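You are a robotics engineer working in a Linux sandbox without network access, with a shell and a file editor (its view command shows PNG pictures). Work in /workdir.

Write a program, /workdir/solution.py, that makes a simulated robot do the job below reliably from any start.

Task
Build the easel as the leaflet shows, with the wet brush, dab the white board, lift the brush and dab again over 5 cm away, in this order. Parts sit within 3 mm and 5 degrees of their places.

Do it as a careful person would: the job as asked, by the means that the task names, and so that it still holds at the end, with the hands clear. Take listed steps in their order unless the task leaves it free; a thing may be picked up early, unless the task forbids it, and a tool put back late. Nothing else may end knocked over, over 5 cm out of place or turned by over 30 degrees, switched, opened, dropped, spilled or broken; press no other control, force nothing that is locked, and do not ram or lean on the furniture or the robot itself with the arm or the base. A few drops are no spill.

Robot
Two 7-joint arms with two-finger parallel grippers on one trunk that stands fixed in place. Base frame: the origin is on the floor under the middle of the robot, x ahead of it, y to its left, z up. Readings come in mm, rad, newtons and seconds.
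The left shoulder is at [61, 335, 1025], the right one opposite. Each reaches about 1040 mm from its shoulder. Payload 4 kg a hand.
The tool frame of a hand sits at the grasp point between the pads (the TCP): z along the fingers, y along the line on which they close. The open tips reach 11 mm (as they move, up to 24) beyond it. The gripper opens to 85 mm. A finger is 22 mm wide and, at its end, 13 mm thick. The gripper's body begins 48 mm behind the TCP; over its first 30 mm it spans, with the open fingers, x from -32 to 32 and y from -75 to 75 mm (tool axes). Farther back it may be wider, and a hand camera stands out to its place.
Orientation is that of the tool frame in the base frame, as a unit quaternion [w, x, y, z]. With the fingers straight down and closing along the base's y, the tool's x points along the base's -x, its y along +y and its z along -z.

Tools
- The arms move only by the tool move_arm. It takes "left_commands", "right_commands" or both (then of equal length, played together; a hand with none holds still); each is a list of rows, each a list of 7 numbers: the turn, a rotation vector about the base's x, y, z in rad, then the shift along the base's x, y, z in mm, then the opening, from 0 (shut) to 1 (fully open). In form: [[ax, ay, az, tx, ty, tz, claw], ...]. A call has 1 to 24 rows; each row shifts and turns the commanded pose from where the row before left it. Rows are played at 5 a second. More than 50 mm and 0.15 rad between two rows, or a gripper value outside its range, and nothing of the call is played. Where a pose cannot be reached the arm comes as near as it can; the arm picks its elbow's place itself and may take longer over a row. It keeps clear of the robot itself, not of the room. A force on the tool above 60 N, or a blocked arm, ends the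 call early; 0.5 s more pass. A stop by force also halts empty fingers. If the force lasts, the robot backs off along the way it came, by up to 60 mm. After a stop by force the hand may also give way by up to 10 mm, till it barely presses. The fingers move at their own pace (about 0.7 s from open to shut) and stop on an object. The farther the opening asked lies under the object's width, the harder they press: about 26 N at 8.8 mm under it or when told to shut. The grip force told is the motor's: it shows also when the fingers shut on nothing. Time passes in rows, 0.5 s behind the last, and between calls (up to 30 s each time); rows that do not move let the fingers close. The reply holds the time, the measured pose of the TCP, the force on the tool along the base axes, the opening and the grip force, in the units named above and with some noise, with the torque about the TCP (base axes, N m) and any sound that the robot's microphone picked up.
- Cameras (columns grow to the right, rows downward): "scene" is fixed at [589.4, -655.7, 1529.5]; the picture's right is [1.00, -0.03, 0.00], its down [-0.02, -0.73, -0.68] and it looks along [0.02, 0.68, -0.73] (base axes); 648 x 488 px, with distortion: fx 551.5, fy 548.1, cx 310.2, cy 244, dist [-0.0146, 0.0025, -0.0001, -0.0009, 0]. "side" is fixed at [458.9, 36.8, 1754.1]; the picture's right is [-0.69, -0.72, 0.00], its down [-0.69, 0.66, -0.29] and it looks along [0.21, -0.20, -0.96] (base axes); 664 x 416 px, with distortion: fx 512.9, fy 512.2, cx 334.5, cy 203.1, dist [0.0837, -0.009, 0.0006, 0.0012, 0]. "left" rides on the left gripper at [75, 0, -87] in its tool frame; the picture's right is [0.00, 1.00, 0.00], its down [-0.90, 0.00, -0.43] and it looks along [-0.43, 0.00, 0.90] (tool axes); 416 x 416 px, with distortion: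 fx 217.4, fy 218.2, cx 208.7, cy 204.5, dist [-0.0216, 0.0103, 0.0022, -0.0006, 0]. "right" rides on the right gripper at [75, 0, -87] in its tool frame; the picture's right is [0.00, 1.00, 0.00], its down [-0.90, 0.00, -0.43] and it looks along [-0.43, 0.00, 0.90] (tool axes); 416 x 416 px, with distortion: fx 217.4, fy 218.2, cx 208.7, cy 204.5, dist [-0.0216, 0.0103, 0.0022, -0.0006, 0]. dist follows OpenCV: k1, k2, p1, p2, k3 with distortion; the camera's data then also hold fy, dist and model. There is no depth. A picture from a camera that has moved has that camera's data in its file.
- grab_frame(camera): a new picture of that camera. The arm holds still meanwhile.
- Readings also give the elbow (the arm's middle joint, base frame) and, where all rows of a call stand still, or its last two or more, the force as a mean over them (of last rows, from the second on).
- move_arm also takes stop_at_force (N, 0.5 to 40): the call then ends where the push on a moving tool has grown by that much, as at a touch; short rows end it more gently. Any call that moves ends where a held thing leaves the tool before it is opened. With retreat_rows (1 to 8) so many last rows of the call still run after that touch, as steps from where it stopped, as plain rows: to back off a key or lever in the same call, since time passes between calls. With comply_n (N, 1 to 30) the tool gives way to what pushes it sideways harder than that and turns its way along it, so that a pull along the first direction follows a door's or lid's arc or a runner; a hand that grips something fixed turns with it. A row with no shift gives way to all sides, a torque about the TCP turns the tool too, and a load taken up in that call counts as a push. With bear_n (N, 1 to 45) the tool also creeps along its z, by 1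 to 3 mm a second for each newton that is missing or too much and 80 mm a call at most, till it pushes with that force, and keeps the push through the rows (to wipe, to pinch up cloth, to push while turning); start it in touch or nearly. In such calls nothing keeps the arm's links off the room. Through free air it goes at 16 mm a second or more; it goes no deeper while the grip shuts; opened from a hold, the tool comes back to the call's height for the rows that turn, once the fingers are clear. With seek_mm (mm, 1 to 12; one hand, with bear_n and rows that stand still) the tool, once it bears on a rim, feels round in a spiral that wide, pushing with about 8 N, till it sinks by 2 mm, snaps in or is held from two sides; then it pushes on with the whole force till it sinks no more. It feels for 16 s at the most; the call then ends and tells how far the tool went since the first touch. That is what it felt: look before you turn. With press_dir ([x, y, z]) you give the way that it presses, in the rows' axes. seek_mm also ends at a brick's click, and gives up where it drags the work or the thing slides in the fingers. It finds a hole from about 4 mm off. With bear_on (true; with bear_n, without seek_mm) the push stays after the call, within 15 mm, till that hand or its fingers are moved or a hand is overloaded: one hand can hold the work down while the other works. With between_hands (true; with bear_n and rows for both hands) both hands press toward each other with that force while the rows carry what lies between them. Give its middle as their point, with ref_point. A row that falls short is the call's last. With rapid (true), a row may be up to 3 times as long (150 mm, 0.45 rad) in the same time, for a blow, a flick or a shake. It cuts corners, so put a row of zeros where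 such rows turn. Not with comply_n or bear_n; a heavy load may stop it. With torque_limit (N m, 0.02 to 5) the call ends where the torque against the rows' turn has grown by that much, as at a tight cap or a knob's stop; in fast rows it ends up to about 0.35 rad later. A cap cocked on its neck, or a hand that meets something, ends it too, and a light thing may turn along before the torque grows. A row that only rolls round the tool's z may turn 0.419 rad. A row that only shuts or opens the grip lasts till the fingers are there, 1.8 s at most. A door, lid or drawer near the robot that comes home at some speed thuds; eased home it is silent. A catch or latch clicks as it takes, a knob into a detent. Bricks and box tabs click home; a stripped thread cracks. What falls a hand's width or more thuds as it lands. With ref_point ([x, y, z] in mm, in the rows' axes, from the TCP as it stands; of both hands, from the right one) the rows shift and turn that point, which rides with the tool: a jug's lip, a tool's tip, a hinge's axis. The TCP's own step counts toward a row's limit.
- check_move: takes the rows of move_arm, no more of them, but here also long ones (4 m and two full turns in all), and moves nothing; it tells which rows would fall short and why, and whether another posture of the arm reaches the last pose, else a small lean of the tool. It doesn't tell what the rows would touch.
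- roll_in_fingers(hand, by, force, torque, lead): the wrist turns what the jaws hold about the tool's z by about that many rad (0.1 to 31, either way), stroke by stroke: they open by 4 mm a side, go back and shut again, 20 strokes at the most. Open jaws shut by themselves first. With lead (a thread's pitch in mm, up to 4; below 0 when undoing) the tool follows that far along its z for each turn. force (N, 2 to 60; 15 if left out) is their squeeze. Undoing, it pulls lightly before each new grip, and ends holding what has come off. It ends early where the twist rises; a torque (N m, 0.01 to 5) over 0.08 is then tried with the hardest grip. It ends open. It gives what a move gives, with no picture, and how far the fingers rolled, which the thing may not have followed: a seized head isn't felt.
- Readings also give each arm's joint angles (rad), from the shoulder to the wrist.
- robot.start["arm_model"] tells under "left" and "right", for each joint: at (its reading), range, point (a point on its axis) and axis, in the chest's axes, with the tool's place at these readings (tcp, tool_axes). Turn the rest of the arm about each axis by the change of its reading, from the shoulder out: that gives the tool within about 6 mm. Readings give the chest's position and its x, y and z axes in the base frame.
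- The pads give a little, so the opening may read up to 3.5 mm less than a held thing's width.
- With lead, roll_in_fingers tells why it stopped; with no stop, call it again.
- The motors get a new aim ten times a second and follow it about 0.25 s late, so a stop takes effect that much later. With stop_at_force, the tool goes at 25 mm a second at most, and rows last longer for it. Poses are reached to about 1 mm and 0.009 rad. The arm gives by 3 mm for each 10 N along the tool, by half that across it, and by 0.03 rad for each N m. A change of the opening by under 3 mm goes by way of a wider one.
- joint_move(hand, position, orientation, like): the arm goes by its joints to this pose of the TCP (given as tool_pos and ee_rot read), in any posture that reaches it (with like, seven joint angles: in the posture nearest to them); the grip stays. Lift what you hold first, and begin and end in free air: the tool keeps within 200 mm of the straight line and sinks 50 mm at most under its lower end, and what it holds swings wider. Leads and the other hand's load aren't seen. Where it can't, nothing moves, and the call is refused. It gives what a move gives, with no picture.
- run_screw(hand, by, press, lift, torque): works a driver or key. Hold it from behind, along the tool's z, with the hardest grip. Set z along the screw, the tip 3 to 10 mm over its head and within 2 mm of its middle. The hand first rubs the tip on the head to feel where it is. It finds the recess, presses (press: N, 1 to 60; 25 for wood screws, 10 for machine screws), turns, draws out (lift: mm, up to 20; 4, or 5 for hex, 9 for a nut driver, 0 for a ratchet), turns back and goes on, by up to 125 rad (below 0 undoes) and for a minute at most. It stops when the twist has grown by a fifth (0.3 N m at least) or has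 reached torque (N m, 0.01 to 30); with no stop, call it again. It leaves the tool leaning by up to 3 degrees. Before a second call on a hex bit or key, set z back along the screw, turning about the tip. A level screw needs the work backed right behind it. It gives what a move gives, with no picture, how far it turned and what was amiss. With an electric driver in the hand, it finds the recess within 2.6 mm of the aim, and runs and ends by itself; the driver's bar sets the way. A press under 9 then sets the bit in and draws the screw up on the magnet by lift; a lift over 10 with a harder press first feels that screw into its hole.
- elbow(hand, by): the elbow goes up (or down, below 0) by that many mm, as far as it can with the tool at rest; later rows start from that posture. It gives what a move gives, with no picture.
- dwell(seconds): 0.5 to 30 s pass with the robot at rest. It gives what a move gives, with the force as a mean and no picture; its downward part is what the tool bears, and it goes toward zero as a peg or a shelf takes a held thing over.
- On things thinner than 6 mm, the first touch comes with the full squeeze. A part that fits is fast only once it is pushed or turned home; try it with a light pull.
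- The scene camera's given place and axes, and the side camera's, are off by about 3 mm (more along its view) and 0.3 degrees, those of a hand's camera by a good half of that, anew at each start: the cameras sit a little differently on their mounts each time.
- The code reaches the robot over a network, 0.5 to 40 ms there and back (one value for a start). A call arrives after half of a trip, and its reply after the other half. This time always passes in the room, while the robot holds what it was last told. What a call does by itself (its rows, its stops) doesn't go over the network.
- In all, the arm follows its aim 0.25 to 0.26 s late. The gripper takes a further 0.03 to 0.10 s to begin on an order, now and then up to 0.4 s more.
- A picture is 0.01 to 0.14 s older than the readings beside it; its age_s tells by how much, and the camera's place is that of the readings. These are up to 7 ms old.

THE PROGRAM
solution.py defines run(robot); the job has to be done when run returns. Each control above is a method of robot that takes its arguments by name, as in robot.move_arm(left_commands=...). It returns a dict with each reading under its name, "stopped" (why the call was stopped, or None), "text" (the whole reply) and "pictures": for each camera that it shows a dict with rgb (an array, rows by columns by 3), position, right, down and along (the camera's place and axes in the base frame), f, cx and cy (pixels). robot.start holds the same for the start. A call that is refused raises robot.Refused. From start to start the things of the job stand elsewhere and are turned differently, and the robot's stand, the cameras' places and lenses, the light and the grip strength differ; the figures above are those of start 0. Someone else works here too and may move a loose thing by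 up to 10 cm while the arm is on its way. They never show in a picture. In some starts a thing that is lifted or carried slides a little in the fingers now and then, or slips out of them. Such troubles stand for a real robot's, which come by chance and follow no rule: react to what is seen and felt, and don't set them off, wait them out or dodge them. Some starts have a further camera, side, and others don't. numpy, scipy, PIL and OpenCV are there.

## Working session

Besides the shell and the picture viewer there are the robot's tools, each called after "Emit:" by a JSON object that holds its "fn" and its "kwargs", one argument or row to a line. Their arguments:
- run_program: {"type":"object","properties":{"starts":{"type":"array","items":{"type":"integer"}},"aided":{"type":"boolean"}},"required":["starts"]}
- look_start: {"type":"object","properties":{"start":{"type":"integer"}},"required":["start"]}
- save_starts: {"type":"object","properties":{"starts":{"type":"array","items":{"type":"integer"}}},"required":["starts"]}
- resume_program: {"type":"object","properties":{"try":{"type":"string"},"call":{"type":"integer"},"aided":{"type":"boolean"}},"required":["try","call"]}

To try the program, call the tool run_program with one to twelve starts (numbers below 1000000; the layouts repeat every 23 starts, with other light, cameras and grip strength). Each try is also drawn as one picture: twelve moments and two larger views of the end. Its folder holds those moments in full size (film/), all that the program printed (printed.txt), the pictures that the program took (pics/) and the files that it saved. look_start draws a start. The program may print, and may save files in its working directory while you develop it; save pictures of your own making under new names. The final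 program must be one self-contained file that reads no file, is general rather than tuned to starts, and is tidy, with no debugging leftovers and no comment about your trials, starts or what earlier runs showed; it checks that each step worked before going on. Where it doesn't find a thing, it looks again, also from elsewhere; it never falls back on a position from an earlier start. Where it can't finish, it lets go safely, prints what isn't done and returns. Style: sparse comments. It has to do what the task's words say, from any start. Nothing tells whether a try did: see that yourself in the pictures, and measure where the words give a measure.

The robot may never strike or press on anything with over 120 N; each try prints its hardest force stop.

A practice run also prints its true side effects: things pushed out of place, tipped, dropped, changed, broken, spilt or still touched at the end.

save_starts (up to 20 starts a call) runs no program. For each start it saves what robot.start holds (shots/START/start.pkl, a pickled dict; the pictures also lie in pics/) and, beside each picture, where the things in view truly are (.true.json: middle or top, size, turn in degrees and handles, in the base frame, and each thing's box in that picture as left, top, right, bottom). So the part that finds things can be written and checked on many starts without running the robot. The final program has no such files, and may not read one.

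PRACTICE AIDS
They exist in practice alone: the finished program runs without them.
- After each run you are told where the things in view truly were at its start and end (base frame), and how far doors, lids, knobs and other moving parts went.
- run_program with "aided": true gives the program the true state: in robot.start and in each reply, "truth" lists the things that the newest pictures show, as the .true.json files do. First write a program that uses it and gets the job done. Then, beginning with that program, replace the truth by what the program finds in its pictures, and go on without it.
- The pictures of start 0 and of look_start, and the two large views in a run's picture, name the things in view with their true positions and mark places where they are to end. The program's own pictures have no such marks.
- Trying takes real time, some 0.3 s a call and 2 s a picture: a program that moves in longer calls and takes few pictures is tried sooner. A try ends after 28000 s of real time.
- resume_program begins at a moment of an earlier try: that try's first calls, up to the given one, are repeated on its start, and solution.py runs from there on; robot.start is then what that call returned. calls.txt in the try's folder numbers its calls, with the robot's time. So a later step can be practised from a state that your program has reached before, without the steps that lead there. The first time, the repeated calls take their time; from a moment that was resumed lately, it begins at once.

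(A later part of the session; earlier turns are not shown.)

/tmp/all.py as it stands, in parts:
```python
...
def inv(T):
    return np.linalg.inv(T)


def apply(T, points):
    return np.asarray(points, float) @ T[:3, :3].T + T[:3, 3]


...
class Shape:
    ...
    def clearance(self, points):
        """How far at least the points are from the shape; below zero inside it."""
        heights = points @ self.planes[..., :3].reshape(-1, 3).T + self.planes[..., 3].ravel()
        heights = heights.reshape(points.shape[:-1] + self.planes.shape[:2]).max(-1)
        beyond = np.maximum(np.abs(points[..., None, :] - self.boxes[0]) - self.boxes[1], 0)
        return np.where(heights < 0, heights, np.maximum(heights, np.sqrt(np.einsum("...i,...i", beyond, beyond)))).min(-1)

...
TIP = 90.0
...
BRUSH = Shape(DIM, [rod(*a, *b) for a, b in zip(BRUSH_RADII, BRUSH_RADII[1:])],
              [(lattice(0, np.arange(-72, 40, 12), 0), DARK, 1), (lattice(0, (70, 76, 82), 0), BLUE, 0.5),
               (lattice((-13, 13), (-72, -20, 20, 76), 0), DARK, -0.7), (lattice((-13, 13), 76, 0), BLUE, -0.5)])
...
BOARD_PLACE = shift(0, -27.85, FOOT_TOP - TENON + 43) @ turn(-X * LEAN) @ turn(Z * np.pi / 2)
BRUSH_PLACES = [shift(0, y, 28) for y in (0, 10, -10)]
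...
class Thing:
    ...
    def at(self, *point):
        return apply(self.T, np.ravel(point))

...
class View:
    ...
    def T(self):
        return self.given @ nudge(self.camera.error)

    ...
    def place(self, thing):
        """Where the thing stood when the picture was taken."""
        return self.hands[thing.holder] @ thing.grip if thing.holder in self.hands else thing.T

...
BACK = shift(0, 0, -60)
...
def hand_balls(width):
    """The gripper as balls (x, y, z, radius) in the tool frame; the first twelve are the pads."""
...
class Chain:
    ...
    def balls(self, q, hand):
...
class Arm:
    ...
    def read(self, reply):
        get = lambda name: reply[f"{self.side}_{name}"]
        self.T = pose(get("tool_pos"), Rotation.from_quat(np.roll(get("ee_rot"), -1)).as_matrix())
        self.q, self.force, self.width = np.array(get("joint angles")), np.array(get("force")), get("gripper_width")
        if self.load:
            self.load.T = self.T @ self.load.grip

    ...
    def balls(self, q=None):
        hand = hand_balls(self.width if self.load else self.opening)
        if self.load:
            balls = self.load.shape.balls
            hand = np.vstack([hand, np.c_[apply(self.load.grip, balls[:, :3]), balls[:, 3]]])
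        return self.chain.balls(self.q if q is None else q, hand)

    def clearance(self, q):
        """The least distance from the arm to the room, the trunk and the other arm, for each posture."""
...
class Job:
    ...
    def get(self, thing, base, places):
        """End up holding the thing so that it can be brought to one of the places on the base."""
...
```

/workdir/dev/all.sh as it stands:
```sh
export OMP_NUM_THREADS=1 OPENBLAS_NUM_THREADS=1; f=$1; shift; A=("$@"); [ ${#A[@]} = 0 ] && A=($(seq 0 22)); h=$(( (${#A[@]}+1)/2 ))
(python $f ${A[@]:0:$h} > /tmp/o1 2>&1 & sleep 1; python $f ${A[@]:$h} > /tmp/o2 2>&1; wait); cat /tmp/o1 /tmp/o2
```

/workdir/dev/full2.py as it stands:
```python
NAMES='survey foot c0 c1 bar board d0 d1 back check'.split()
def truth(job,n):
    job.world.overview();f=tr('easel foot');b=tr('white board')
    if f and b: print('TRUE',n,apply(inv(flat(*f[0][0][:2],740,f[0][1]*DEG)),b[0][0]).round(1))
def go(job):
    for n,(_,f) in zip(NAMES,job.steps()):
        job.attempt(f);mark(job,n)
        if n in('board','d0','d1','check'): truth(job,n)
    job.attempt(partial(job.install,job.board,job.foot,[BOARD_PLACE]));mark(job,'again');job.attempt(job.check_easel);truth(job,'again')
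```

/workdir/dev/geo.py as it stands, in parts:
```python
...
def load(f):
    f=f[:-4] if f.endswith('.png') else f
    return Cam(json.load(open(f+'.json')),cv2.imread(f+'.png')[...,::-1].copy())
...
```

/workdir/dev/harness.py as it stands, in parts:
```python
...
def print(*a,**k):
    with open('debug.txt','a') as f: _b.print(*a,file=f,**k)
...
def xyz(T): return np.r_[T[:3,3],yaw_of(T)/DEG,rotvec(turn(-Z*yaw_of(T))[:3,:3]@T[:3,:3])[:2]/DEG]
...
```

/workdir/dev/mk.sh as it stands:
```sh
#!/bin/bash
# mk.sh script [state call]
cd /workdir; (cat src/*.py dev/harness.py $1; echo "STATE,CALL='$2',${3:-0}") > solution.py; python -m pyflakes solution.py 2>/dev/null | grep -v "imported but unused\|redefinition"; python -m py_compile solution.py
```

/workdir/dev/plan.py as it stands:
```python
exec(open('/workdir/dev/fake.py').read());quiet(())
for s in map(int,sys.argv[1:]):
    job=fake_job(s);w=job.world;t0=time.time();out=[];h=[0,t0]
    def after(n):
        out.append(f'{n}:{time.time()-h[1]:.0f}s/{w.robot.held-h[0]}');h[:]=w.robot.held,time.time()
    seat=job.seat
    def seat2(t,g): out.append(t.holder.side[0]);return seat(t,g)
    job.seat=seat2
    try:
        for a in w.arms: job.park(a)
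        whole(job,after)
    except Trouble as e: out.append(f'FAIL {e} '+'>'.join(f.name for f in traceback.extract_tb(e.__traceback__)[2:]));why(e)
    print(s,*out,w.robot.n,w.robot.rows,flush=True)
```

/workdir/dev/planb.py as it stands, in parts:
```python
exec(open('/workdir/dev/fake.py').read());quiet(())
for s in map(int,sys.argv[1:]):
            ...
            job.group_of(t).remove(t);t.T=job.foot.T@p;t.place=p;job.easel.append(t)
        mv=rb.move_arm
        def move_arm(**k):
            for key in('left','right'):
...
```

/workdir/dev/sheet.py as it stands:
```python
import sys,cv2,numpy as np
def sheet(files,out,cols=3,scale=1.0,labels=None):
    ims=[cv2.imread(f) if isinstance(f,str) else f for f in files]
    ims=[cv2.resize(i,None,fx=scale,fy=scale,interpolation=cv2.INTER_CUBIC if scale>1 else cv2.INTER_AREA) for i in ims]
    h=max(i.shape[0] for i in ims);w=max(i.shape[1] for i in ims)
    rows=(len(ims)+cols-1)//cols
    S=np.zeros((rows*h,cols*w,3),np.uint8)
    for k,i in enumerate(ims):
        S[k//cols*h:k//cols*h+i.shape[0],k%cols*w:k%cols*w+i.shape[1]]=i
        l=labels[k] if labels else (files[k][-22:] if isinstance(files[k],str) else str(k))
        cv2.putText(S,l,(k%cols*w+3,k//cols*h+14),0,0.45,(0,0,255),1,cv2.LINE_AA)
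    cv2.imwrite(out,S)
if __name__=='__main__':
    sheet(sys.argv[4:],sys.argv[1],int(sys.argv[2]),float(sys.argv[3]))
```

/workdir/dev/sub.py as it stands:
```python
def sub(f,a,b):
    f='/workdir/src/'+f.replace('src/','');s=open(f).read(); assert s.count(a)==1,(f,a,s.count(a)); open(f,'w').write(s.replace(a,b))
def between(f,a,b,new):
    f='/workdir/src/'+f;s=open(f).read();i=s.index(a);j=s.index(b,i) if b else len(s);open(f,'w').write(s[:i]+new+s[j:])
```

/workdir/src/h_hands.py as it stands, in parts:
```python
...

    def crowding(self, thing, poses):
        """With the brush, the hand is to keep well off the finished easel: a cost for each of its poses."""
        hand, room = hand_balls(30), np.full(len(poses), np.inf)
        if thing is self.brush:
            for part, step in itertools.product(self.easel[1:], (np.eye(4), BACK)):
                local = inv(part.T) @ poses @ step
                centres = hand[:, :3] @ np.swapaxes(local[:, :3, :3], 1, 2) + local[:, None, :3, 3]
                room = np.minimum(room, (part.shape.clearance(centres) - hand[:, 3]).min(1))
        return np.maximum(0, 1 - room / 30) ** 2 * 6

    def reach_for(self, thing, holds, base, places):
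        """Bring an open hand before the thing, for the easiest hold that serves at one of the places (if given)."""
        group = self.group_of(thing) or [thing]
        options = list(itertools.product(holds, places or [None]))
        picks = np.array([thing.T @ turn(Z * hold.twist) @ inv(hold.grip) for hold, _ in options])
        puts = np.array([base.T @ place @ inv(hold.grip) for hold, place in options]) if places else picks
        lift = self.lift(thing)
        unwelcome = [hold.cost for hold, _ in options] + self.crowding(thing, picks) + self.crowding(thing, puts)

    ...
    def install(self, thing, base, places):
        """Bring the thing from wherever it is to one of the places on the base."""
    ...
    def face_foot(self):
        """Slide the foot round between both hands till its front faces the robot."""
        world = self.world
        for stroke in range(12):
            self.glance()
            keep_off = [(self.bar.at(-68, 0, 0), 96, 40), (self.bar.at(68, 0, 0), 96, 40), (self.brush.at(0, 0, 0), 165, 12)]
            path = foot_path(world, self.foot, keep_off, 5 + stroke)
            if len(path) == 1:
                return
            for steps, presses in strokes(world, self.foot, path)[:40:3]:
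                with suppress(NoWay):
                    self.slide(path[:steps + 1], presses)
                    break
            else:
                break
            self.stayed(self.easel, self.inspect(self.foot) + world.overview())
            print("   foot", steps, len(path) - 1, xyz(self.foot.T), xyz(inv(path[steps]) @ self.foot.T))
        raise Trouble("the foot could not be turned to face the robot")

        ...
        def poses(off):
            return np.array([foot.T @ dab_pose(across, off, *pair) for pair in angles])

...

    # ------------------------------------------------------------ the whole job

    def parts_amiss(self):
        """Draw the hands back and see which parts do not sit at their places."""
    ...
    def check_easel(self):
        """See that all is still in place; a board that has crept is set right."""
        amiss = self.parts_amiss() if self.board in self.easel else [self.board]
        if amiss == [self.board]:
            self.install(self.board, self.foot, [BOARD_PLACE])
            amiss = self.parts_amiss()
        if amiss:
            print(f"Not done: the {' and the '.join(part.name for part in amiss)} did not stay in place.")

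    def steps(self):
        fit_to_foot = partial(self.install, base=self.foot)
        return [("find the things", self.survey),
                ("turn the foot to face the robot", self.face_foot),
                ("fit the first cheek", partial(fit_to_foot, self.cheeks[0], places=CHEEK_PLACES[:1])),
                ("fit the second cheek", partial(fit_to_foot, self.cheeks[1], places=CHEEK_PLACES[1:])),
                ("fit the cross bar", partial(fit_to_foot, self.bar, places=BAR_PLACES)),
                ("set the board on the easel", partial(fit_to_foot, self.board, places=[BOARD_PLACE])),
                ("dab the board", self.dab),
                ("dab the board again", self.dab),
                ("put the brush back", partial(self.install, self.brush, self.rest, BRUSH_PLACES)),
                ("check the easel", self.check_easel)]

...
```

View /workdir/out/p.png

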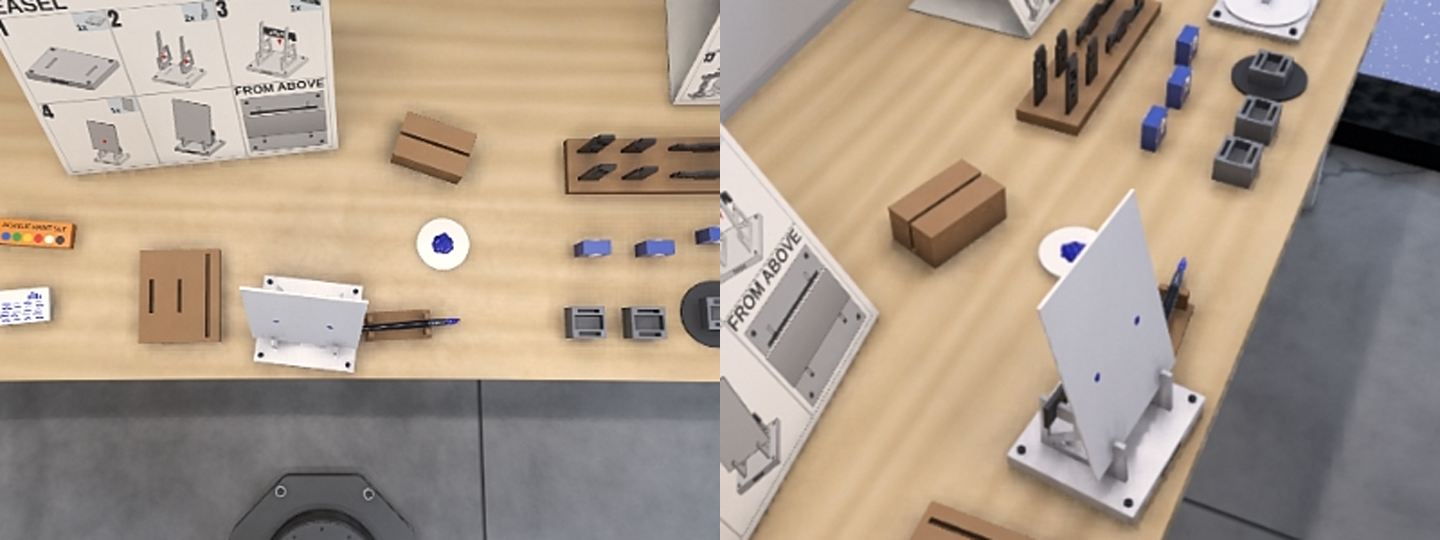

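```bash
cd /workdir; cat > /tmp/e2.py <<'E'
import sys;sys.path.insert(0,'/workdir/dev')
from sub import sub
H='src/h_hands.py'
sub(H,"""            keep_off = [(self.bar.at(-68, 0, 0), 96, 40), (self.bar.at(68, 0, 0), 96, 40), (self.brush.at(0, 0, 0), 165, 12)]
""","""            keep_off = [(self.bar.at(-68, 0, 0), 96, 40), (self.bar.at(68, 0, 0), 96, 40), (self.brush.at(0, 0, 0), 165, 12),
                        (self.brush.at(0, -TIP, 0), 80, 40), (self.brush.at(0, TIP, 0), 80, 40)]
""")
sub(H,'''    def crowding(self, thing, poses):
''','''    def room_by_easel(self, poses, balls):
        """How far the balls, at each of the poses, stay from the parts on the foot."""
        centres = balls[:, :3] @ np.swapaxes(poses[:, :3, :3], 1, 2) + poses[:, None, :3, 3]
        return np.min([part.shape.clearance(apply(inv(part.T), centres)) - balls[:, 3] for part in self.easel[1:]], (0, 2))

    def crowding(self, thing, poses):
''')
s=open(H).read();a=s.index('        hand, room = hand_balls(30)');b=s.index('    def reach_for(')
s=s[:a]+'''        if thing is not self.brush:
            return np.zeros(len(poses))
        room = np.minimum(*(self.room_by_easel(T, hand_balls(30)) for T in (poses, poses @ BACK)))
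        return 6 * np.maximum(0, 1 - room / 30) ** 2

'''+s[b:]
open(H,'w').write(s)
sub(H,'''    # ------------------------------------------------------------ the whole job
''','''    def put_brush_back(self):
        """Lay the brush on its rest, a little forward or back if that keeps it off the easel."""
        room = self.room_by_easel(self.rest.T @ np.array(BRUSH_PLACES), BRUSH.balls)
        self.install(self.brush, self.rest, [T for T, free in zip(BRUSH_PLACES, room) if free >= min(room.max(), 6)])

    # ------------------------------------------------------------ the whole job
''')
sub(H,'partial(self.install, self.brush, self.rest, BRUSH_PLACES))','self.put_brush_back)')
sub(H,'''        """See that all is still in place; a board that has crept is set right."""
        amiss = self.parts_amiss() if self.board in self.easel else [self.board]
        if amiss == [self.board]:
            self.install(self.board, self.foot, [BOARD_PLACE])
            amiss = self.parts_amiss()
        if amiss:
            print(f"Not done: the {' and the '.join(part.name for part in amiss)} did not stay in place.")
''','''        """See that all is still in place; if the board has crept or holds the cheeks askew, set it down afresh."""
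        if self.board not in self.easel or self.parts_amiss():
            self.install(self.board, self.foot, [BOARD_PLACE])
            for part in self.parts_amiss():
                print(f"Not done: the {part.name} did not stay in its place.")
''')
E
python /tmp/e2.py; python - <<'E'
s=open('/workdir/dev/planb.py').read()
s=s.replace("        mv=rb.move_arm\n","        out.append(f'foot {xyz(job.foot.T)[[0,1,3]].round()} brush {job.room_by_easel(job.brush.T[None],BRUSH.balls)[0]:.0f}')\n        mv=rb.move_arm\n")
open('/workdir/dev/planb.py','w').write(s)
E
time bash dev/all.sh dev/planb.py
```

```text
0 foot [576. -20. -95.] brush 60 d0 24 (r dip 90 y -8 x -1) d1 43 back 17 10.0 check 69 20s
1 foot [ 606.   67. -106.] brush 88 d0 21 (r dip 90 y -8 x -1) d1 43 back 37 -10.0 check 65 17s
2 foot [577. -29. -97.] brush 60 d0 22 (r dip 108 y -8 x -1) d1 33 back 29 10.0 check 90 16s
3 foot [582.   9. -97.] brush 63 d0 20 (r dip 90 y -8 x -1) d1 43 back 27 10.0 check 61 14s
4 foot [591.  27. -99.] brush 99 d0 19 (r dip 75 y -8 x -1) d1 71 back 20 10.0 check 63 12s
5 foot [ 585.   13. -101.] brush 58 d0 23 (r dip 108 y -8 x -1) d1 33 back 29 -10.0 check 78 21s
6 foot [ 597.   27. -100.] brush 106 d0 17 (r dip 75 y -8 x -1) d1 71 back 20 0.0 check 59 17s
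7 foot [572.  -6. -96.] brush 74 d0 17 (r dip 90 y -8 x -1) d1 43 back 19 0.0 check 61 18s
8 foot [565. -62. -88.] brush 37 d0 19 (r dip 108 y -8 x -1) d1 33 back 23 10.0 check 90 21s
9 foot [619. -23. -95.] brush 83 d0 23 (r dip 90 y -8 x -1) d1 43 back 19 -10.0 check 67 31s
10 foot [574.  41. -90.] brush 26 d0 22 (r dip 90 y -8 x 1) d1 27 back 22 10.0 check 68 34s
11 foot [ 584.   18. -100.] brush 103 d0 19 (r dip 75 y -8 x -1) d1 71 back 24 10.0 check 69 16s
12 foot [621.  66. -99.] brush 86 d0 24 (r dip 90 y -8 x -1) d1 43 back 20 -10.0 check 64 24s
13 foot [573.   4. -88.] brush 30 d0 29 (r dip 108 y -8 x -1) d1 33 back 19 10.0 check 79 14s
14 foot [640.  94. -99.] brush 18 d0 22 (r dip 108 y -8 x -1) d1 47 back 11 10.0 check 65 17s
15 foot [563.  -2. -90.] brush 29 d0 22 (r dip 108 y -8 x -1) d1 33 back 17 10.0 check 82 17s
16 foot [621.  61. -95.] brush 48 d0 20 (r dip 108 y -8 x -1) d1 33 back 21 -10.0 check 81 12s
17 foot [578. -42. -97.] brush 65 d0 24 (r dip 90 y -8 x -1) d1 43 back 26 10.0 check 62 27s
18 foot [565. -36. -91.] brush 101 d0 22 (r dip 90 y -8 x -1) d1 43 back 26 10.0 check 84 18s
19 foot [ 615.   80. -101.] brush 60 d0 16 (r dip 75 y -8 x -1) d1 71 back 20 10.0 check 50 19s
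20 foot [ 636.   -0. -102.] brush 14 d0 20 (r dip 108 y -8 x -1) d1 33 back 21 10.0 check 57 28s
21 foot [ 579.   14. -101.] brush 95 d0 22 (r dip 90 y -8 x -1) d1 41 back 18 10.0 check 86 20s
22 foot [627.  -6. -96.] brush 38 d0 23 (r dip 108 y -8 x -1) d1 33 back 18 10.0 check 98 27s
real	4m31.803s
user	8m28.839s
sys	0m8.541s
```

```bash
cd /workdir; time bash dev/all.sh dev/plan.py 10 14 20 8; sed -i '/job.install,job.board/d' dev/full2.py; dev/mk.sh dev/full2.py
```

```text
10 foot:9s/0 l c0:14s/53 l c1:19s/45 l bar:6s/43 r board:12s/48 d0:4s/41 d1:0s/19 r back:4s/46 check:2s/0 140 1372
14 foot:13s/0 l c0:16s/57 l c1:8s/48 l bar:5s/46 r board:17s/44 d0:6s/38 d1:0s/20 r back:1s/31 check:6s/0 136 1333
20 foot:12s/0 l c0:25s/60 l c1:4s/44 l bar:6s/50 r board:11s/49 d0:8s/41 d1:0s/19 r back:3s/44 check:4s/0 145 1391
8 foot:5s/0 l c0:11s/54 l c1:6s/44 l bar:3s/47 r board:13s/50 d0:6s/42 d1:0s/19 r back:4s/47 check:2s/0 123 1125
real	2m31.007s
user	4m30.531s
sys	0m6.855s
```

Emit:
{"fn": "run_program", "kwargs": {
  "starts": [135,129,125,123,128,130,131,137,120,121,122,124],
  "aided": true
}}

```text
start 135: the program ran to its end; ended at 776 s after 392 calls; force stops 0; side effects: none; picture: runs/045_start135/film.png
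truly, at the start (base frame, mm): easel foot middle [676.0, 30.0, 752.0], turned 88.0 degrees; easel cheek middle [615.0, 247.0, 827.0], turned -89.0 degrees; easel cheek middle [616.0, 205.0, 827.0], turned -89.0 degrees; cross bar middle [615.0, 163.0, 764.0], turned 1.0 degrees; white board middle [839.0, -179.0, 848.0], turned -89.0 degrees; wet brush middle [570.0, -124.0, 768.0], turned -87.0 degrees; easel parts holder middle [615.0, 205.0, 749.0], turned -89.0 degrees; brush rest middle [570.0, -124.0, 755.0], turned -87.0 degrees; mixing slab middle [695.0, -195.0, 746.0], turned -90.0 degrees; mini canvas middle [600.0, 435.0, 748.0], turned -85.0 degrees; grey joint bracket middle [575.0, -400.0, 756.0], turned -90.0 degrees; blue servo middle [685.0, -415.0, 760.0], turned -90.0 degrees; paint set middle [710.0, 425.0, 749.0], turned -94.0 degrees; white board holder middle [839.0, -179.0, 765.0], turned -89.0 degrees; grey joint bracket middle [575.0, -485.0, 756.0], turned -90.0 degrees; long link middle [794.0, -415.0, 790.0], turned -90.0 degrees
truly, at the end (base frame, mm): easel foot middle [675.0, 20.0, 752.0], turned -94.0 degrees; easel cheek middle [679.0, 65.0, 828.0], turned -94.0 degrees; easel cheek middle [673.0, -25.0, 828.0], turned -94.0 degrees; cross bar middle [705.0, 18.0, 824.0], turned 86.0 degrees; white board middle [674.0, 19.0, 888.0], turned -94.0 degrees; wet brush middle [570.0, -135.0, 768.0], turned -87.0 degrees; grey joint bracket middle [575.0, -485.0, 756.0], turned -90.0 degrees; grey joint bracket middle [575.0, -400.0, 756.0], turned -90.0 degrees; arm turntable middle [590.0, -595.0, 753.0], turned -90.0 degrees; blue servo middle [685.0, -505.0, 760.0], turned -90.0 degrees; blue servo middle [685.0, -415.0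, 760.0], turned -90.0 degrees; blue servo middle [705.0, -595.0, 760.0], turned -90.0 degrees; short link middle [794.0, -480.0, 781.0], turned -90.0 degrees; long link middle [794.0, -415.0, 790.0], turned -90.0 degrees

start 129: the program ran to its end; ended at 799 s after 380 calls; force stops 0; side effects: brush rest was pushed out of place; picture: runs/045_start129/film.png
truly, at the start (base frame, mm): easel foot middle [657.0, 137.0, 752.0], turned 91.0 degrees; easel cheek middle [630.0, 342.0, 827.0], turned -79.0 degrees; easel cheek middle [638.0, 301.0, 827.0], turned -79.0 degrees; cross bar middle [645.0, 260.0, 764.0], turned 11.0 degrees; white board middle [816.0, 36.0, 848.0], turned -93.0 degrees; wet brush middle [592.0, -51.0, 768.0], turned -80.0 degrees; brush rest middle [592.0, -51.0, 755.0], turned -80.0 degrees; mixing slab middle [695.0, -95.0, 746.0], turned -90.0 degrees; grey joint bracket middle [575.0, -300.0, 756.0], turned -90.0 degrees; blue servo middle [685.0, -315.0, 760.0], turned -90.0 degrees; grey joint bracket middle [575.0, -385.0, 756.0], turned -90.0 degrees; easel parts holder middle [637.0, 301.0, 749.0], turned -79.0 degrees; long link middle [794.0, -315.0, 790.0], turned -90.0 degrees; white board holder middle [816.0, 36.0, 765.0], turned -93.0 degrees; blue servo middle [685.0, -405.0, 760.0], turned -90.0 degrees; long link middle [836.0, -315.0, 790.0], turned -90.0 degrees
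truly, at the end (base frame, mm): easel foot middle [620.0, 90.0, 752.0], turned -98.0 degrees; easel cheek middle [628.0, 134.0, 828.0], turned -98.0 degrees; easel cheek middle [615.0, 45.0, 828.0], turned -98.0 degrees; cross bar middle [650.0, 85.0, 824.0], turned 82.0 degrees; white board middle [619.0, 90.0, 888.0], turned -98.0 degrees; wet brush middle [621.0, -75.0, 768.0], turned -133.0 degrees; arm turntable middle [590.0, -495.0, 753.0], turned -90.0 degrees; grey joint bracket middle [575.0, -385.0, 756.0], turned -90.0 degrees; mini canvas middle [600.0, 535.0, 748.0], turned -85.0 degrees; grey joint bracket middle [575.0, -300.0, 756.0], turned -90.0 degrees; blue servo middle [685.0, -405.0, 760.0], turned -90.0 degrees; blue servo middle [705.0, -495.0, 760.0], turned -90.0 degrees; paint set middle [710.0, 525.0, 749.0], turned -94.0 degrees; test stand middle [640.0, -716.0, 841.0], turned -90.0 degrees; blue servo middle [685.0, -315.0, 760.0], turned -90.0 degrees; forearm link middle [794.0, -499.0, 768.0], turned -90.0 degrees

start 125: the program ran to its end; ended at 803 s after 363 calls; force stops 0; side effects: none; picture: runs/045_start125/film.png
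truly, at the start (base frame, mm): easel foot middle [654.0, 18.0, 752.0], turned 90.0 degrees; easel cheek middle [695.0, 248.0, 827.0], turned -106.0 degrees; easel cheek middle [683.0, 208.0, 827.0], turned -106.0 degrees; cross bar middle [670.0, 168.0, 764.0], turned -16.0 degrees; white board middle [806.0, -225.0, 848.0], turned -108.0 degrees; wet brush middle [560.0, -133.0, 768.0], turned -94.0 degrees; brush rest middle [560.0, -133.0, 755.0], turned -94.0 degrees; easel parts holder middle [682.0, 208.0, 749.0], turned -106.0 degrees; mixing slab middle [695.0, -195.0, 746.0], turned -90.0 degrees; grey joint bracket middle [575.0, -400.0, 756.0], turned -90.0 degrees
truly, at the end (base frame, mm): easel foot middle [567.0, 56.0, 752.0], turned -90.0 degrees; easel cheek middle [569.0, 101.0, 828.0], turned -90.0 degrees; easel cheek middle [569.0, 11.0, 828.0], turned -90.0 degrees; cross bar middle [597.0, 56.0, 824.0], turned -90.0 degrees; white board middle [566.0, 55.0, 888.0], turned -90.0 degrees; wet brush middle [560.0, -132.0, 768.0], turned -95.0 degrees; grey joint bracket middle [575.0, -485.0, 756.0], turned -90.0 degrees; grey joint bracket middle [575.0, -400.0, 756.0], turned -90.0 degrees; arm turntable middle [590.0, -595.0, 753.0], turned -90.0 degrees; blue servo middle [685.0, -505.0, 760.0], turned -90.0 degrees; blue servo middle [685.0, -415.0, 760.0], turned -90.0 degrees; blue servo middle [705.0, -595.0, 760.0], turned -90.0 degrees; short link middle [794.0, -480.0, 781.0], turned -90.0 degrees; long link middle [794.0, -415.0, 790.0], turned -90.0 degrees

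start 123: the program ran to its end; ended at 629 s after 318 calls; force stops 0; side effects: none; picture: runs/045_start123/film.png
truly, at the start (base frame, mm): easel foot middle [695.0, -32.0, 752.0], turned -178.0 degrees; easel cheek middle [613.0, 175.0, 827.0], turned -90.0 degrees; easel cheek middle [613.0, 133.0, 827.0], turned -90.0 degrees; cross bar middle [613.0, 91.0, 764.0], turned 0.0 degrees; white board middle [823.0, -279.0, 848.0], turned -126.0 degrees; wet brush middle [555.0, -250.0, 768.0], turned -98.0 degrees; easel parts holder middle [612.0, 133.0, 749.0], turned -90.0 degrees; mini canvas middle [600.0, 385.0, 748.0], turned -85.0 degrees; brush rest middle [555.0, -250.0, 755.0], turned -98.0 degrees; paint set middle [710.0, 375.0, 749.0], turned -94.0 degrees; grey joint bracket middle [575.0, -450.0, 756.0], turned -90.0 degrees
truly, at the end (base frame, mm): easel foot middle [571.0, -58.0, 752.0], turned -89.0 degrees; easel cheek middle [571.0, -12.0, 828.0], turned -89.0 degrees; easel cheek middle [572.0, -103.0, 828.0], turned -89.0 degrees; cross bar middle [601.0, -57.0, 824.0], turned -89.0 degrees; white board middle [570.0, -58.0, 888.0], turned -89.0 degrees; wet brush middle [553.0, -260.0, 768.0], turned -99.0 degrees; grey joint bracket middle [575.0, -535.0, 756.0], turned -90.0 degrees; arm turntable middle [590.0, -645.0, 753.0], turned -90.0 degrees; grey joint bracket middle [575.0, -450.0, 756.0], turned -90.0 degrees; mini canvas middle [600.0, 385.0, 748.0], turned -85.0 degrees; blue servo middle [685.0, -555.0, 760.0], turned -90.0 degrees; blue servo middle [705.0, -645.0, 760.0], turned -90.0 degrees; blue servo middle [685.0, -465.0, 760.0], turned -90.0 degrees; paint set middle [710.0,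 375.0, 749.0], turned -94.0 degrees; test stand middle [640.0, -866.0, 841.0], turned -90.0 degrees; short link middle [794.0, -530.0, 781.0], turned -90.0 degrees

start 128: the program ran to its end; ended at 739 s after 378 calls; force stops 0; side effects: none; picture: runs/045_start128/film.png
truly, at the start (base frame, mm): easel foot middle [653.0, 14.0, 752.0], turned -8.0 degrees; easel cheek middle [612.0, 243.0, 827.0], turned -88.0 degrees; easel cheek middle [613.0, 201.0, 827.0], turned -88.0 degrees; cross bar middle [614.0, 159.0, 764.0], turned 2.0 degrees; white board middle [829.0, -160.0, 848.0], turned -85.0 degrees; wet brush middle [578.0, -180.0, 768.0], turned -83.0 degrees; brush rest middle [578.0, -180.0, 755.0], turned -83.0 degrees; grey joint bracket middle [575.0, -400.0, 756.0], turned -90.0 degrees
truly, at the end (base frame, mm): easel foot middle [574.0, 5.0, 752.0], turned -95.0 degrees; easel cheek middle [579.0, 50.0, 828.0], turned -95.0 degrees; easel cheek middle [572.0, -41.0, 828.0], turned -95.0 degrees; cross bar middle [604.0, 2.0, 824.0], turned 86.0 degrees; white board middle [573.0, 4.0, 888.0], turned -95.0 degrees; wet brush middle [580.0, -188.0, 768.0], turned -84.0 degrees; grey joint bracket middle [575.0, -485.0, 756.0], turned -90.0 degrees; grey joint bracket middle [575.0, -400.0, 756.0], turned -90.0 degrees; arm turntable middle [590.0, -595.0, 753.0], turned -90.0 degrees; blue servo middle [685.0, -505.0, 760.0], turned -90.0 degrees; blue servo middle [685.0, -415.0, 760.0], turned -90.0 degrees; blue servo middle [705.0, -595.0, 760.0], turned -90.0 degrees; mini canvas middle [600.0, 435.0, 748.0], turned -85.0 degrees; short link middle [794.0, -480.0, 781.0], turned -90.0 degrees; long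 link middle [794.0, -415.0, 790.0], turned -90.0 degrees

start 130: the program ran to its end; ended at 842 s after 407 calls; force stops 0; side effects: none; picture: runs/045_start130/film.png
truly, at the start (base frame, mm): easel foot middle [713.0, -128.0, 752.0], turned 80.0 degrees; easel cheek middle [701.0, 159.0, 827.0], turned -76.0 degrees; easel cheek middle [711.0, 118.0, 827.0], turned -76.0 degrees; cross bar middle [720.0, 77.0, 764.0], turned 14.0 degrees; white board middle [847.0, -246.0, 848.0], turned -93.0 degrees; wet brush middle [570.0, -186.0, 768.0], turned -77.0 degrees; brush rest middle [570.0, -186.0, 755.0], turned -77.0 degrees; mini canvas middle [600.0, 335.0, 748.0], turned -85.0 degrees
truly, at the end (base frame, mm): easel foot middle [564.0, -2.0, 752.0], turned -88.0 degrees; easel cheek middle [563.0, 43.0, 828.0], turned -88.0 degrees; easel cheek middle [566.0, -47.0, 828.0], turned -88.0 degrees; cross bar middle [593.0, -1.0, 824.0], turned 92.0 degrees; white board middle [562.0, -2.0, 888.0], turned -88.0 degrees; wet brush middle [572.0, -196.0, 768.0], turned -77.0 degrees; mini canvas middle [600.0, 335.0, 748.0], turned -85.0 degrees; grey joint bracket middle [575.0, -585.0, 756.0], turned -90.0 degrees; paint set middle [710.0, 325.0, 749.0], turned -94.0 degrees; grey joint bracket middle [575.0, -500.0, 756.0], turned -90.0 degrees

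start 131: the program ran to its end; ended at 620 s after 314 calls; force stops 0; side effects: none; picture: runs/045_start131/film.png
truly, at the start (base frame, mm): easel foot middle [641.0, 61.0, 752.0], turned -105.0 degrees; easel cheek middle [655.0, 303.0, 827.0], turned -87.0 degrees; easel cheek middle [657.0, 261.0, 827.0], turned -87.0 degrees; cross bar middle [658.0, 219.0, 764.0], turned 3.0 degrees; white board middle [831.0, -15.0, 848.0], turned -56.0 degrees; wet brush middle [603.0, -136.0, 768.0], turned -100.0 degrees; brush rest middle [603.0, -136.0, 755.0], turned -100.0 degrees; grey joint bracket middle [625.0, -350.0, 756.0], turned -90.0 degrees; mixing slab middle [745.0, -145.0, 746.0], turned -90.0 degrees
truly, at the end (base frame, mm): easel foot middle [626.0, 61.0, 752.0], turned -96.0 degrees; easel cheek middle [632.0, 106.0, 828.0], turned -96.0 degrees; easel cheek middle [622.0, 16.0, 828.0], turned -96.0 degrees; cross bar middle [655.0, 58.0, 824.0], turned 84.0 degrees; white board middle [625.0, 62.0, 888.0], turned -96.0 degrees; wet brush middle [606.0, -126.0, 768.0], turned -100.0 degrees; grey joint bracket middle [625.0, -435.0, 756.0], turned -90.0 degrees; arm turntable middle [640.0, -545.0, 753.0], turned -90.0 degrees; mini canvas middle [650.0, 485.0, 748.0], turned -85.0 degrees; grey joint bracket middle [625.0, -350.0, 756.0], turned -90.0 degrees; blue servo middle [735.0, -455.0, 760.0], turned -90.0 degrees; blue servo middle [755.0, -545.0, 760.0], turned -90.0 degrees; blue servo middle [735.0, -365.0, 760.0], turned -90.0 degrees; paint set middle [760.0, 475.0, 749.0], turned -94.0 degrees; easel parts holder middle [656.0, 261.0, 749.0], turned -87.0 degrees

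start 137: the program ran to its end; ended at 684 s after 356 calls; force stops 0; side effects: none; picture: runs/045_start137/film.png
truly, at the start (base frame, mm): easel foot middle [687.0, -56.0, 752.0], turned 174.0 degrees; easel cheek middle [633.0, 211.0, 827.0], turned -62.0 degrees; easel cheek middle [653.0, 174.0, 827.0], turned -62.0 degrees; cross bar middle [672.0, 137.0, 764.0], turned 28.0 degrees; white board middle [871.0, -253.0, 848.0], turned -118.0 degrees; wet brush middle [580.0, -202.0, 768.0], turned -92.0 degrees; brush rest middle [580.0, -202.0, 755.0], turned -92.0 degrees; easel parts holder middle [652.0, 173.0, 749.0], turned -62.0 degrees; mini canvas middle [650.0, 385.0, 748.0], turned -85.0 degrees; grey joint bracket middle [625.0, -450.0, 756.0], turned -90.0 degrees; mixing slab middle [745.0, -245.0, 746.0], turned -90.0 degrees; paint set middle [760.0, 375.0, 749.0], turned -94.0 degrees; grey joint bracket middle [625.0, -535.0, 756.0], turned -90.0 degrees; blue servo middle [735.0, -465.0, 760.0], turned -90.0 degrees
truly, at the end (base frame, mm): easel foot middle [621.0, 6.0, 752.0], turned -87.0 degrees; easel cheek middle [620.0, 51.0, 828.0], turned -87.0 degrees; easel cheek middle [625.0, -39.0, 828.0], turned -87.0 degrees; cross bar middle [651.0, 7.0, 824.0], turned 93.0 degrees; white board middle [620.0, 6.0, 888.0], turned -87.0 degrees; wet brush middle [581.0, -203.0, 768.0], turned -92.0 degrees; grey joint bracket middle [625.0, -535.0, 756.0], turned -90.0 degrees; grey joint bracket middle [625.0, -450.0, 756.0], turned -90.0 degrees; mini canvas middle [650.0, 385.0, 748.0], turned -85.0 degrees; arm turntable middle [640.0, -645.0, 753.0], turned -90.0 degrees; blue servo middle [735.0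, -465.0, 760.0], turned -90.0 degrees; blue servo middle [735.0, -555.0, 760.0], turned -90.0 degrees

start 120: the program ran to its end; ended at 666 s after 342 calls; force stops 0; side effects: none; picture: runs/045_start120/film.png
truly, at the start (base frame, mm): easel foot middle [675.0, 13.0, 752.0], turned -1.0 degrees; easel cheek middle [647.0, 243.0, 827.0], turned -79.0 degrees; easel cheek middle [655.0, 202.0, 827.0], turned -79.0 degrees; cross bar middle [662.0, 161.0, 764.0], turned 11.0 degrees; white board middle [805.0, -140.0, 848.0], turned -90.0 degrees; wet brush middle [572.0, -187.0, 768.0], turned -103.0 degrees; brush rest middle [572.0, -187.0, 755.0], turned -103.0 degrees; easel parts holder middle [654.0, 202.0, 749.0], turned -79.0 degrees; mini canvas middle [600.0, 435.0, 748.0], turned -85.0 degrees; grey joint bracket middle [575.0, -400.0, 756.0], turned -90.0 degrees; paint set middle [710.0, 425.0, 749.0], turned -94.0 degrees; mixing slab middle [695.0, -195.0, 746.0], turned -90.0 degrees
truly, at the end (base frame, mm): easel foot middle [578.0, 27.0, 752.0], turned -100.0 degrees; easel cheek middle [587.0, 72.0, 828.0], turned -100.0 degrees; easel cheek middle [571.0, -17.0, 828.0], turned -100.0 degrees; cross bar middle [607.0, 22.0, 824.0], turned 80.0 degrees; white board middle [577.0, 27.0, 888.0], turned -100.0 degrees; wet brush middle [569.0, -198.0, 768.0], turned -104.0 degrees; mini canvas middle [600.0, 435.0, 748.0], turned -85.0 degrees; paint set middle [710.0, 425.0, 749.0], turned -94.0 degrees; grey joint bracket middle [575.0, -485.0, 756.0], turned -90.0 degrees; arm turntable middle [590.0, -595.0, 753.0], turned -90.0 degrees

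start 121: the program ran to its end; ended at 593 s after 320 calls; force stops 0; side effects: none; picture: runs/045_start121/film.png
truly, at the start (base frame, mm): easel foot middle [697.0, -3.0, 752.0], turned -90.0 degrees; easel cheek middle [717.0, 247.0, 827.0], turned -93.0 degrees; easel cheek middle [714.0, 205.0, 827.0], turned -93.0 degrees; cross bar middle [711.0, 163.0, 764.0], turned -3.0 degrees; white board middle [800.0, -193.0, 848.0], turned -85.0 degrees; wet brush middle [555.0, -226.0, 768.0], turned -115.0 degrees; brush rest middle [555.0, -226.0, 755.0], turned -115.0 degrees; easel parts holder middle [713.0, 205.0, 749.0], turned -93.0 degrees; mini canvas middle [600.0, 435.0, 748.0], turned -85.0 degrees; mixing slab middle [695.0, -195.0, 746.0], turned -90.0 degrees; paint set middle [710.0, 425.0, 749.0], turned -94.0 degrees; grey joint bracket middle [575.0, -400.0, 756.0], turned -90.0 degrees
truly, at the end (base frame, mm): easel foot middle [602.0, 36.0, 752.0], turned -99.0 degrees; easel cheek middle [610.0, 80.0, 828.0], turned -99.0 degrees; easel cheek middle [596.0, -9.0, 828.0], turned -100.0 degrees; cross bar middle [632.0, 31.0, 824.0], turned 81.0 degrees; white board middle [601.0, 37.0, 888.0], turned -100.0 degrees; wet brush middle [555.0, -227.0, 768.0], turned -115.0 degrees; mini canvas middle [600.0, 435.0, 748.0], turned -85.0 degrees; arm turntable middle [590.0, -595.0, 753.0], turned -90.0 degrees; grey joint bracket middle [575.0, -485.0, 756.0], turned -90.0 degrees; paint set middle [710.0, 425.0, 749.0], turned -94.0 degrees; grey joint bracket middle [575.0, -400.0, 756.0], turned -90.0 degrees

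start 122: the program ran to its end; ended at 823 s after 345 calls; force stops 0; side effects: none; picture: runs/045_start122/film.png
truly, at the start (base frame, mm): easel foot middle [602.0, 4.0, 752.0], turned -16.0 degrees; easel cheek middle [656.0, 229.0, 827.0], turned -61.0 degrees; easel cheek middle [676.0, 192.0, 827.0], turned -61.0 degrees; cross bar middle [696.0, 155.0, 764.0], turned 29.0 degrees; white board middle [840.0, -237.0, 848.0], turned -111.0 degrees; wet brush middle [592.0, -224.0, 768.0], turned -99.0 degrees; brush rest middle [592.0, -224.0, 755.0], turned -99.0 degrees; easel parts holder middle [676.0, 192.0, 749.0], turned -61.0 degrees; mini canvas middle [600.0, 435.0, 748.0], turned -85.0 degrees; grey joint bracket middle [575.0, -400.0, 756.0], turned -90.0 degrees; mixing slab middle [695.0, -195.0, 746.0], turned -90.0 degrees; paint set middle [710.0, 425.0, 749.0], turned -94.0 degrees
truly, at the end (base frame, mm): easel foot middle [567.0, -11.0, 752.0], turned -96.0 degrees; easel cheek middle [573.0, 34.0, 828.0], turned -96.0 degrees; easel cheek middle [563.0, -56.0, 828.0], turned -96.0 degrees; cross bar middle [596.0, -14.0, 824.0], turned 84.0 degrees; white board middle [566.0, -11.0, 888.0], turned -96.0 degrees; wet brush middle [592.0, -228.0, 768.0], turned -99.0 degrees; grey joint bracket middle [575.0, -485.0, 756.0], turned -90.0 degrees; grey joint bracket middle [575.0, -400.0, 756.0], turned -90.0 degrees; arm turntable middle [590.0, -595.0, 753.0], turned -90.0 degrees; blue servo middle [685.0, -505.0, 760.0], turned -90.0 degrees; blue servo middle [685.0, -415.0, 760.0], turned -90.0 degrees; blue servo middle [705.0, -595.0, 760.0], turned -90.0 degrees; mini canvas middle [600.0, 435.0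, 748.0], turned -85.0 degrees; brush rest middle [592.0, -224.0, 755.0], turned -99.0 degrees; short link middle [794.0, -480.0, 781.0], turned -90.0 degrees; long link middle [794.0, -415.0, 790.0], turned -90.0 degrees

start 124: the program ran to its end; ended at 767 s after 401 calls; force stops 0; side effects: none; picture: runs/045_start124/film.png
truly, at the start (base frame, mm): easel foot middle [689.0, -33.0, 752.0], turned 85.0 degrees; easel cheek middle [676.0, 214.0, 827.0], turned -97.0 degrees; easel cheek middle [670.0, 172.0, 827.0], turned -97.0 degrees; cross bar middle [664.0, 130.0, 764.0], turned -7.0 degrees; white board middle [854.0, -189.0, 848.0], turned -93.0 degrees; wet brush middle [620.0, -265.0, 768.0], turned -72.0 degrees; brush rest middle [621.0, -265.0, 755.0], turned -72.0 degrees; easel parts holder middle [669.0, 172.0, 749.0], turned -97.0 degrees; grey joint bracket middle [625.0, -450.0, 756.0], turned -90.0 degrees; mixing slab middle [745.0, -245.0, 746.0], turned -90.0 degrees; mini canvas middle [650.0, 385.0, 748.0], turned -85.0 degrees; blue servo middle [735.0, -465.0, 760.0], turned -90.0 degrees; grey joint bracket middle [625.0, -535.0, 756.0], turned -90.0 degrees; paint set middle [760.0, 375.0, 749.0], turned -94.0 degrees; white board holder middle [854.0, -189.0, 765.0], turned -93.0 degrees
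truly, at the end (base frame, mm): easel foot middle [628.0, -28.0, 752.0], turned -89.0 degrees; easel cheek middle [628.0, 18.0, 828.0], turned -89.0 degrees; easel cheek middle [630.0, -73.0, 828.0], turned -89.0 degrees; cross bar middle [658.0, -27.0, 824.0], turned -89.0 degrees; white board middle [627.0, -28.0, 888.0], turned -89.0 degrees; wet brush middle [625.0, -277.0, 768.0], turned -72.0 degrees; mini canvas middle [650.0, 385.0, 748.0], turned -85.0 degrees; grey joint bracket middle [625.0, -535.0, 756.0], turned -90.0 degrees; arm turntable middle [640.0, -645.0, 753.0], turned -90.0 degrees; grey joint bracket middle [625.0, -450.0, 756.0], turned -90.0 degrees
```

```bash
cd /workdir; d=runs/045_start129; awk '/== survey/{f=1} /== foot/{print;exit} f' $d/debug.txt | cut -c1-170| sed 's/  */ /g' | head -60; cat > /tmp/c2.py <<'E'
exec(open('/workdir/dev/off.py').read())
log=pickle.load(open(glob.glob(f'/workdir/runs/{sys.argv[1]}')[0]+'/log.pkl','rb'));last={}
for i,(c,k,r) in enumerate(log):
    for t in r.get('truth',[]):
        if t['name'] in sys.argv[2:]:
            v=np.r_[t['centre'],t['yaw']]
            if t['name'] not in last or np.abs(v-last[t['name']]).max()>2: print(i,c,t['name'],v);last[t['name']]=v
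E
python /tmp/c2.py 045_start129 'brush rest' 'easel foot'; for d in runs/045*; do echo $d $(grep -E "TRUE check|Setback|Not done" $d/debug.txt | cut -c1-80); done
```

```text
== survey call 67 t 177 cpu 54 [0.72, 0.75, 0.74, 0.91, [np.float64(0.99), np.float64(0.81), np.float64(0.8), np.float64(0.94)], (-1, 1.04, 5.6), (-1, 0.92, 6.1), (-1, 1.
 stayed foot 0.99 [393. 398.] [-0.5 0.71 0. 0. ]
 squeeze None [17.3 0.2 -0.6] [-15.3 -2.3 3.3]
 squeeze None [ 8.6 15.2 -1.6] [ -9.3 -13. -0.6]
 squeeze None [-4.5 18.4 3.7] [ 7.4 -16.5 -2.9]
 part [-1.2 15.7 2.8] [ 3.8 -13.1 -2.4] 158.6
 part [-1.6 10.8 -0.4] [ 3.5 -9.9 -1.4] 159.4
 part [0.3 7. 0.3] [ 4.2 -5.2 -2. ] 159.7
 part [-0.2 3.8 0.2] [ 1.6 -3.1 -1.4] 160.0
 part [-0.2 1.5 0.2] [ 0.4 -0.3 0.1] 162.0
 part [-0.5 0. 0.3] [-1.4 0.7 -0.9] 169.1
 stayed foot 0.39 [303. 769.] [-1.7 1.35 -0. 0.85]
 with overview 0.4
 foot 11 17 [ 671.16 105.42 740.21 -159.56 0. 0. ] [-6.2 22.75 0. -0.5 0. 0. ]
 stayed foot 0.95 [286. 301.] [0.23 0.14 0. 0.01]
 squeeze None [14.3 4.9 -3.2] [-17.2 -10.1 6. ]
 squeeze None [ 4. 18.6 1.3] [ -3.6 -17. 0.2]
 part [ 3.5 12.5 1. ] [ -1.2 -12.1 -4. ] 173.6
 part [ 1.7 8.9 -1.8] [-2. -7.8 -4.3] 174.3
 part [2.3 4.3 1.7] [-0.9 -3. -2.3] 174.6
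 part [1.3 3.4 1.3] [-1. -0.7 -0.7] 175.2
 part [ 0. 0.7 -1.2] [ 0.2 0.2 -0.2] 182.4
 part [0.5 0.4 1.2] [-0.1 1.6 -0.4] 188.7
 stayed foot 0.99 [766. 774.] [ 0.95 -5.88 0. 1.92]
 foot 6 6 [620.02 90.14 740.21 -98.33 0. 0. ] [3.73 9.62 0. 1.23 0. 0. ]
== foot call 132 t 302 cpu 69 [np.float64(0.96), np.float64(0.87), np.float64(0.8), np.float64(0.91), 0.98, np.float64(0.98), np.float64(0.85), np.float64(0.84), np.float
0 start easel foot [657. 137. 752.  91.]
0 start brush rest [592. -51. 755. -80.]
77 move_arm easel foot [655. 140. 752.  92.]
78 move_arm easel foot [658. 110. 752. 151.]
78 move_arm brush rest [605. -52. 755. -95.]
79 move_arm easel foot [ 673.  105.  752. -161.]
79 move_arm brush rest [ 638.  -60.  755. -133.]
111 move_arm easel foot [622.  91. 752. -99.]
299 move_arm brush rest [ 623.  -73.  776. -133.]
300 move_arm brush rest [ 615.  -82.  755. -133.]
runs/045_start120 TRUE check [ 0.2 -1. 148. ]
runs/045_start121 TRUE check [ -0.8 -1.1 148. ]
runs/045_start122 TRUE check [ 0.1 -1. 148. ]
runs/045_start123 TRUE check [ -0. -1. 148.]
runs/045_start124 TRUE check [ -0. -1. 148.]
runs/045_start125 TRUE check [ 1. -1. 148.]
runs/045_start128 TRUE check [ 1.1 -0.9 148. ]
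runs/045_start129 TRUE check [ 0.1 -1. 148. ]
runs/045_start130 TRUE check [ -0.1 -2. 148. ]
runs/045_start131 TRUE check [ -0.9 -1.1 148. ]
runs/045_start135 TRUE check [ 1.1 -0.9 148. ]
runs/045_start137 TRUE check [ -0.1 -1. 148. ]
```

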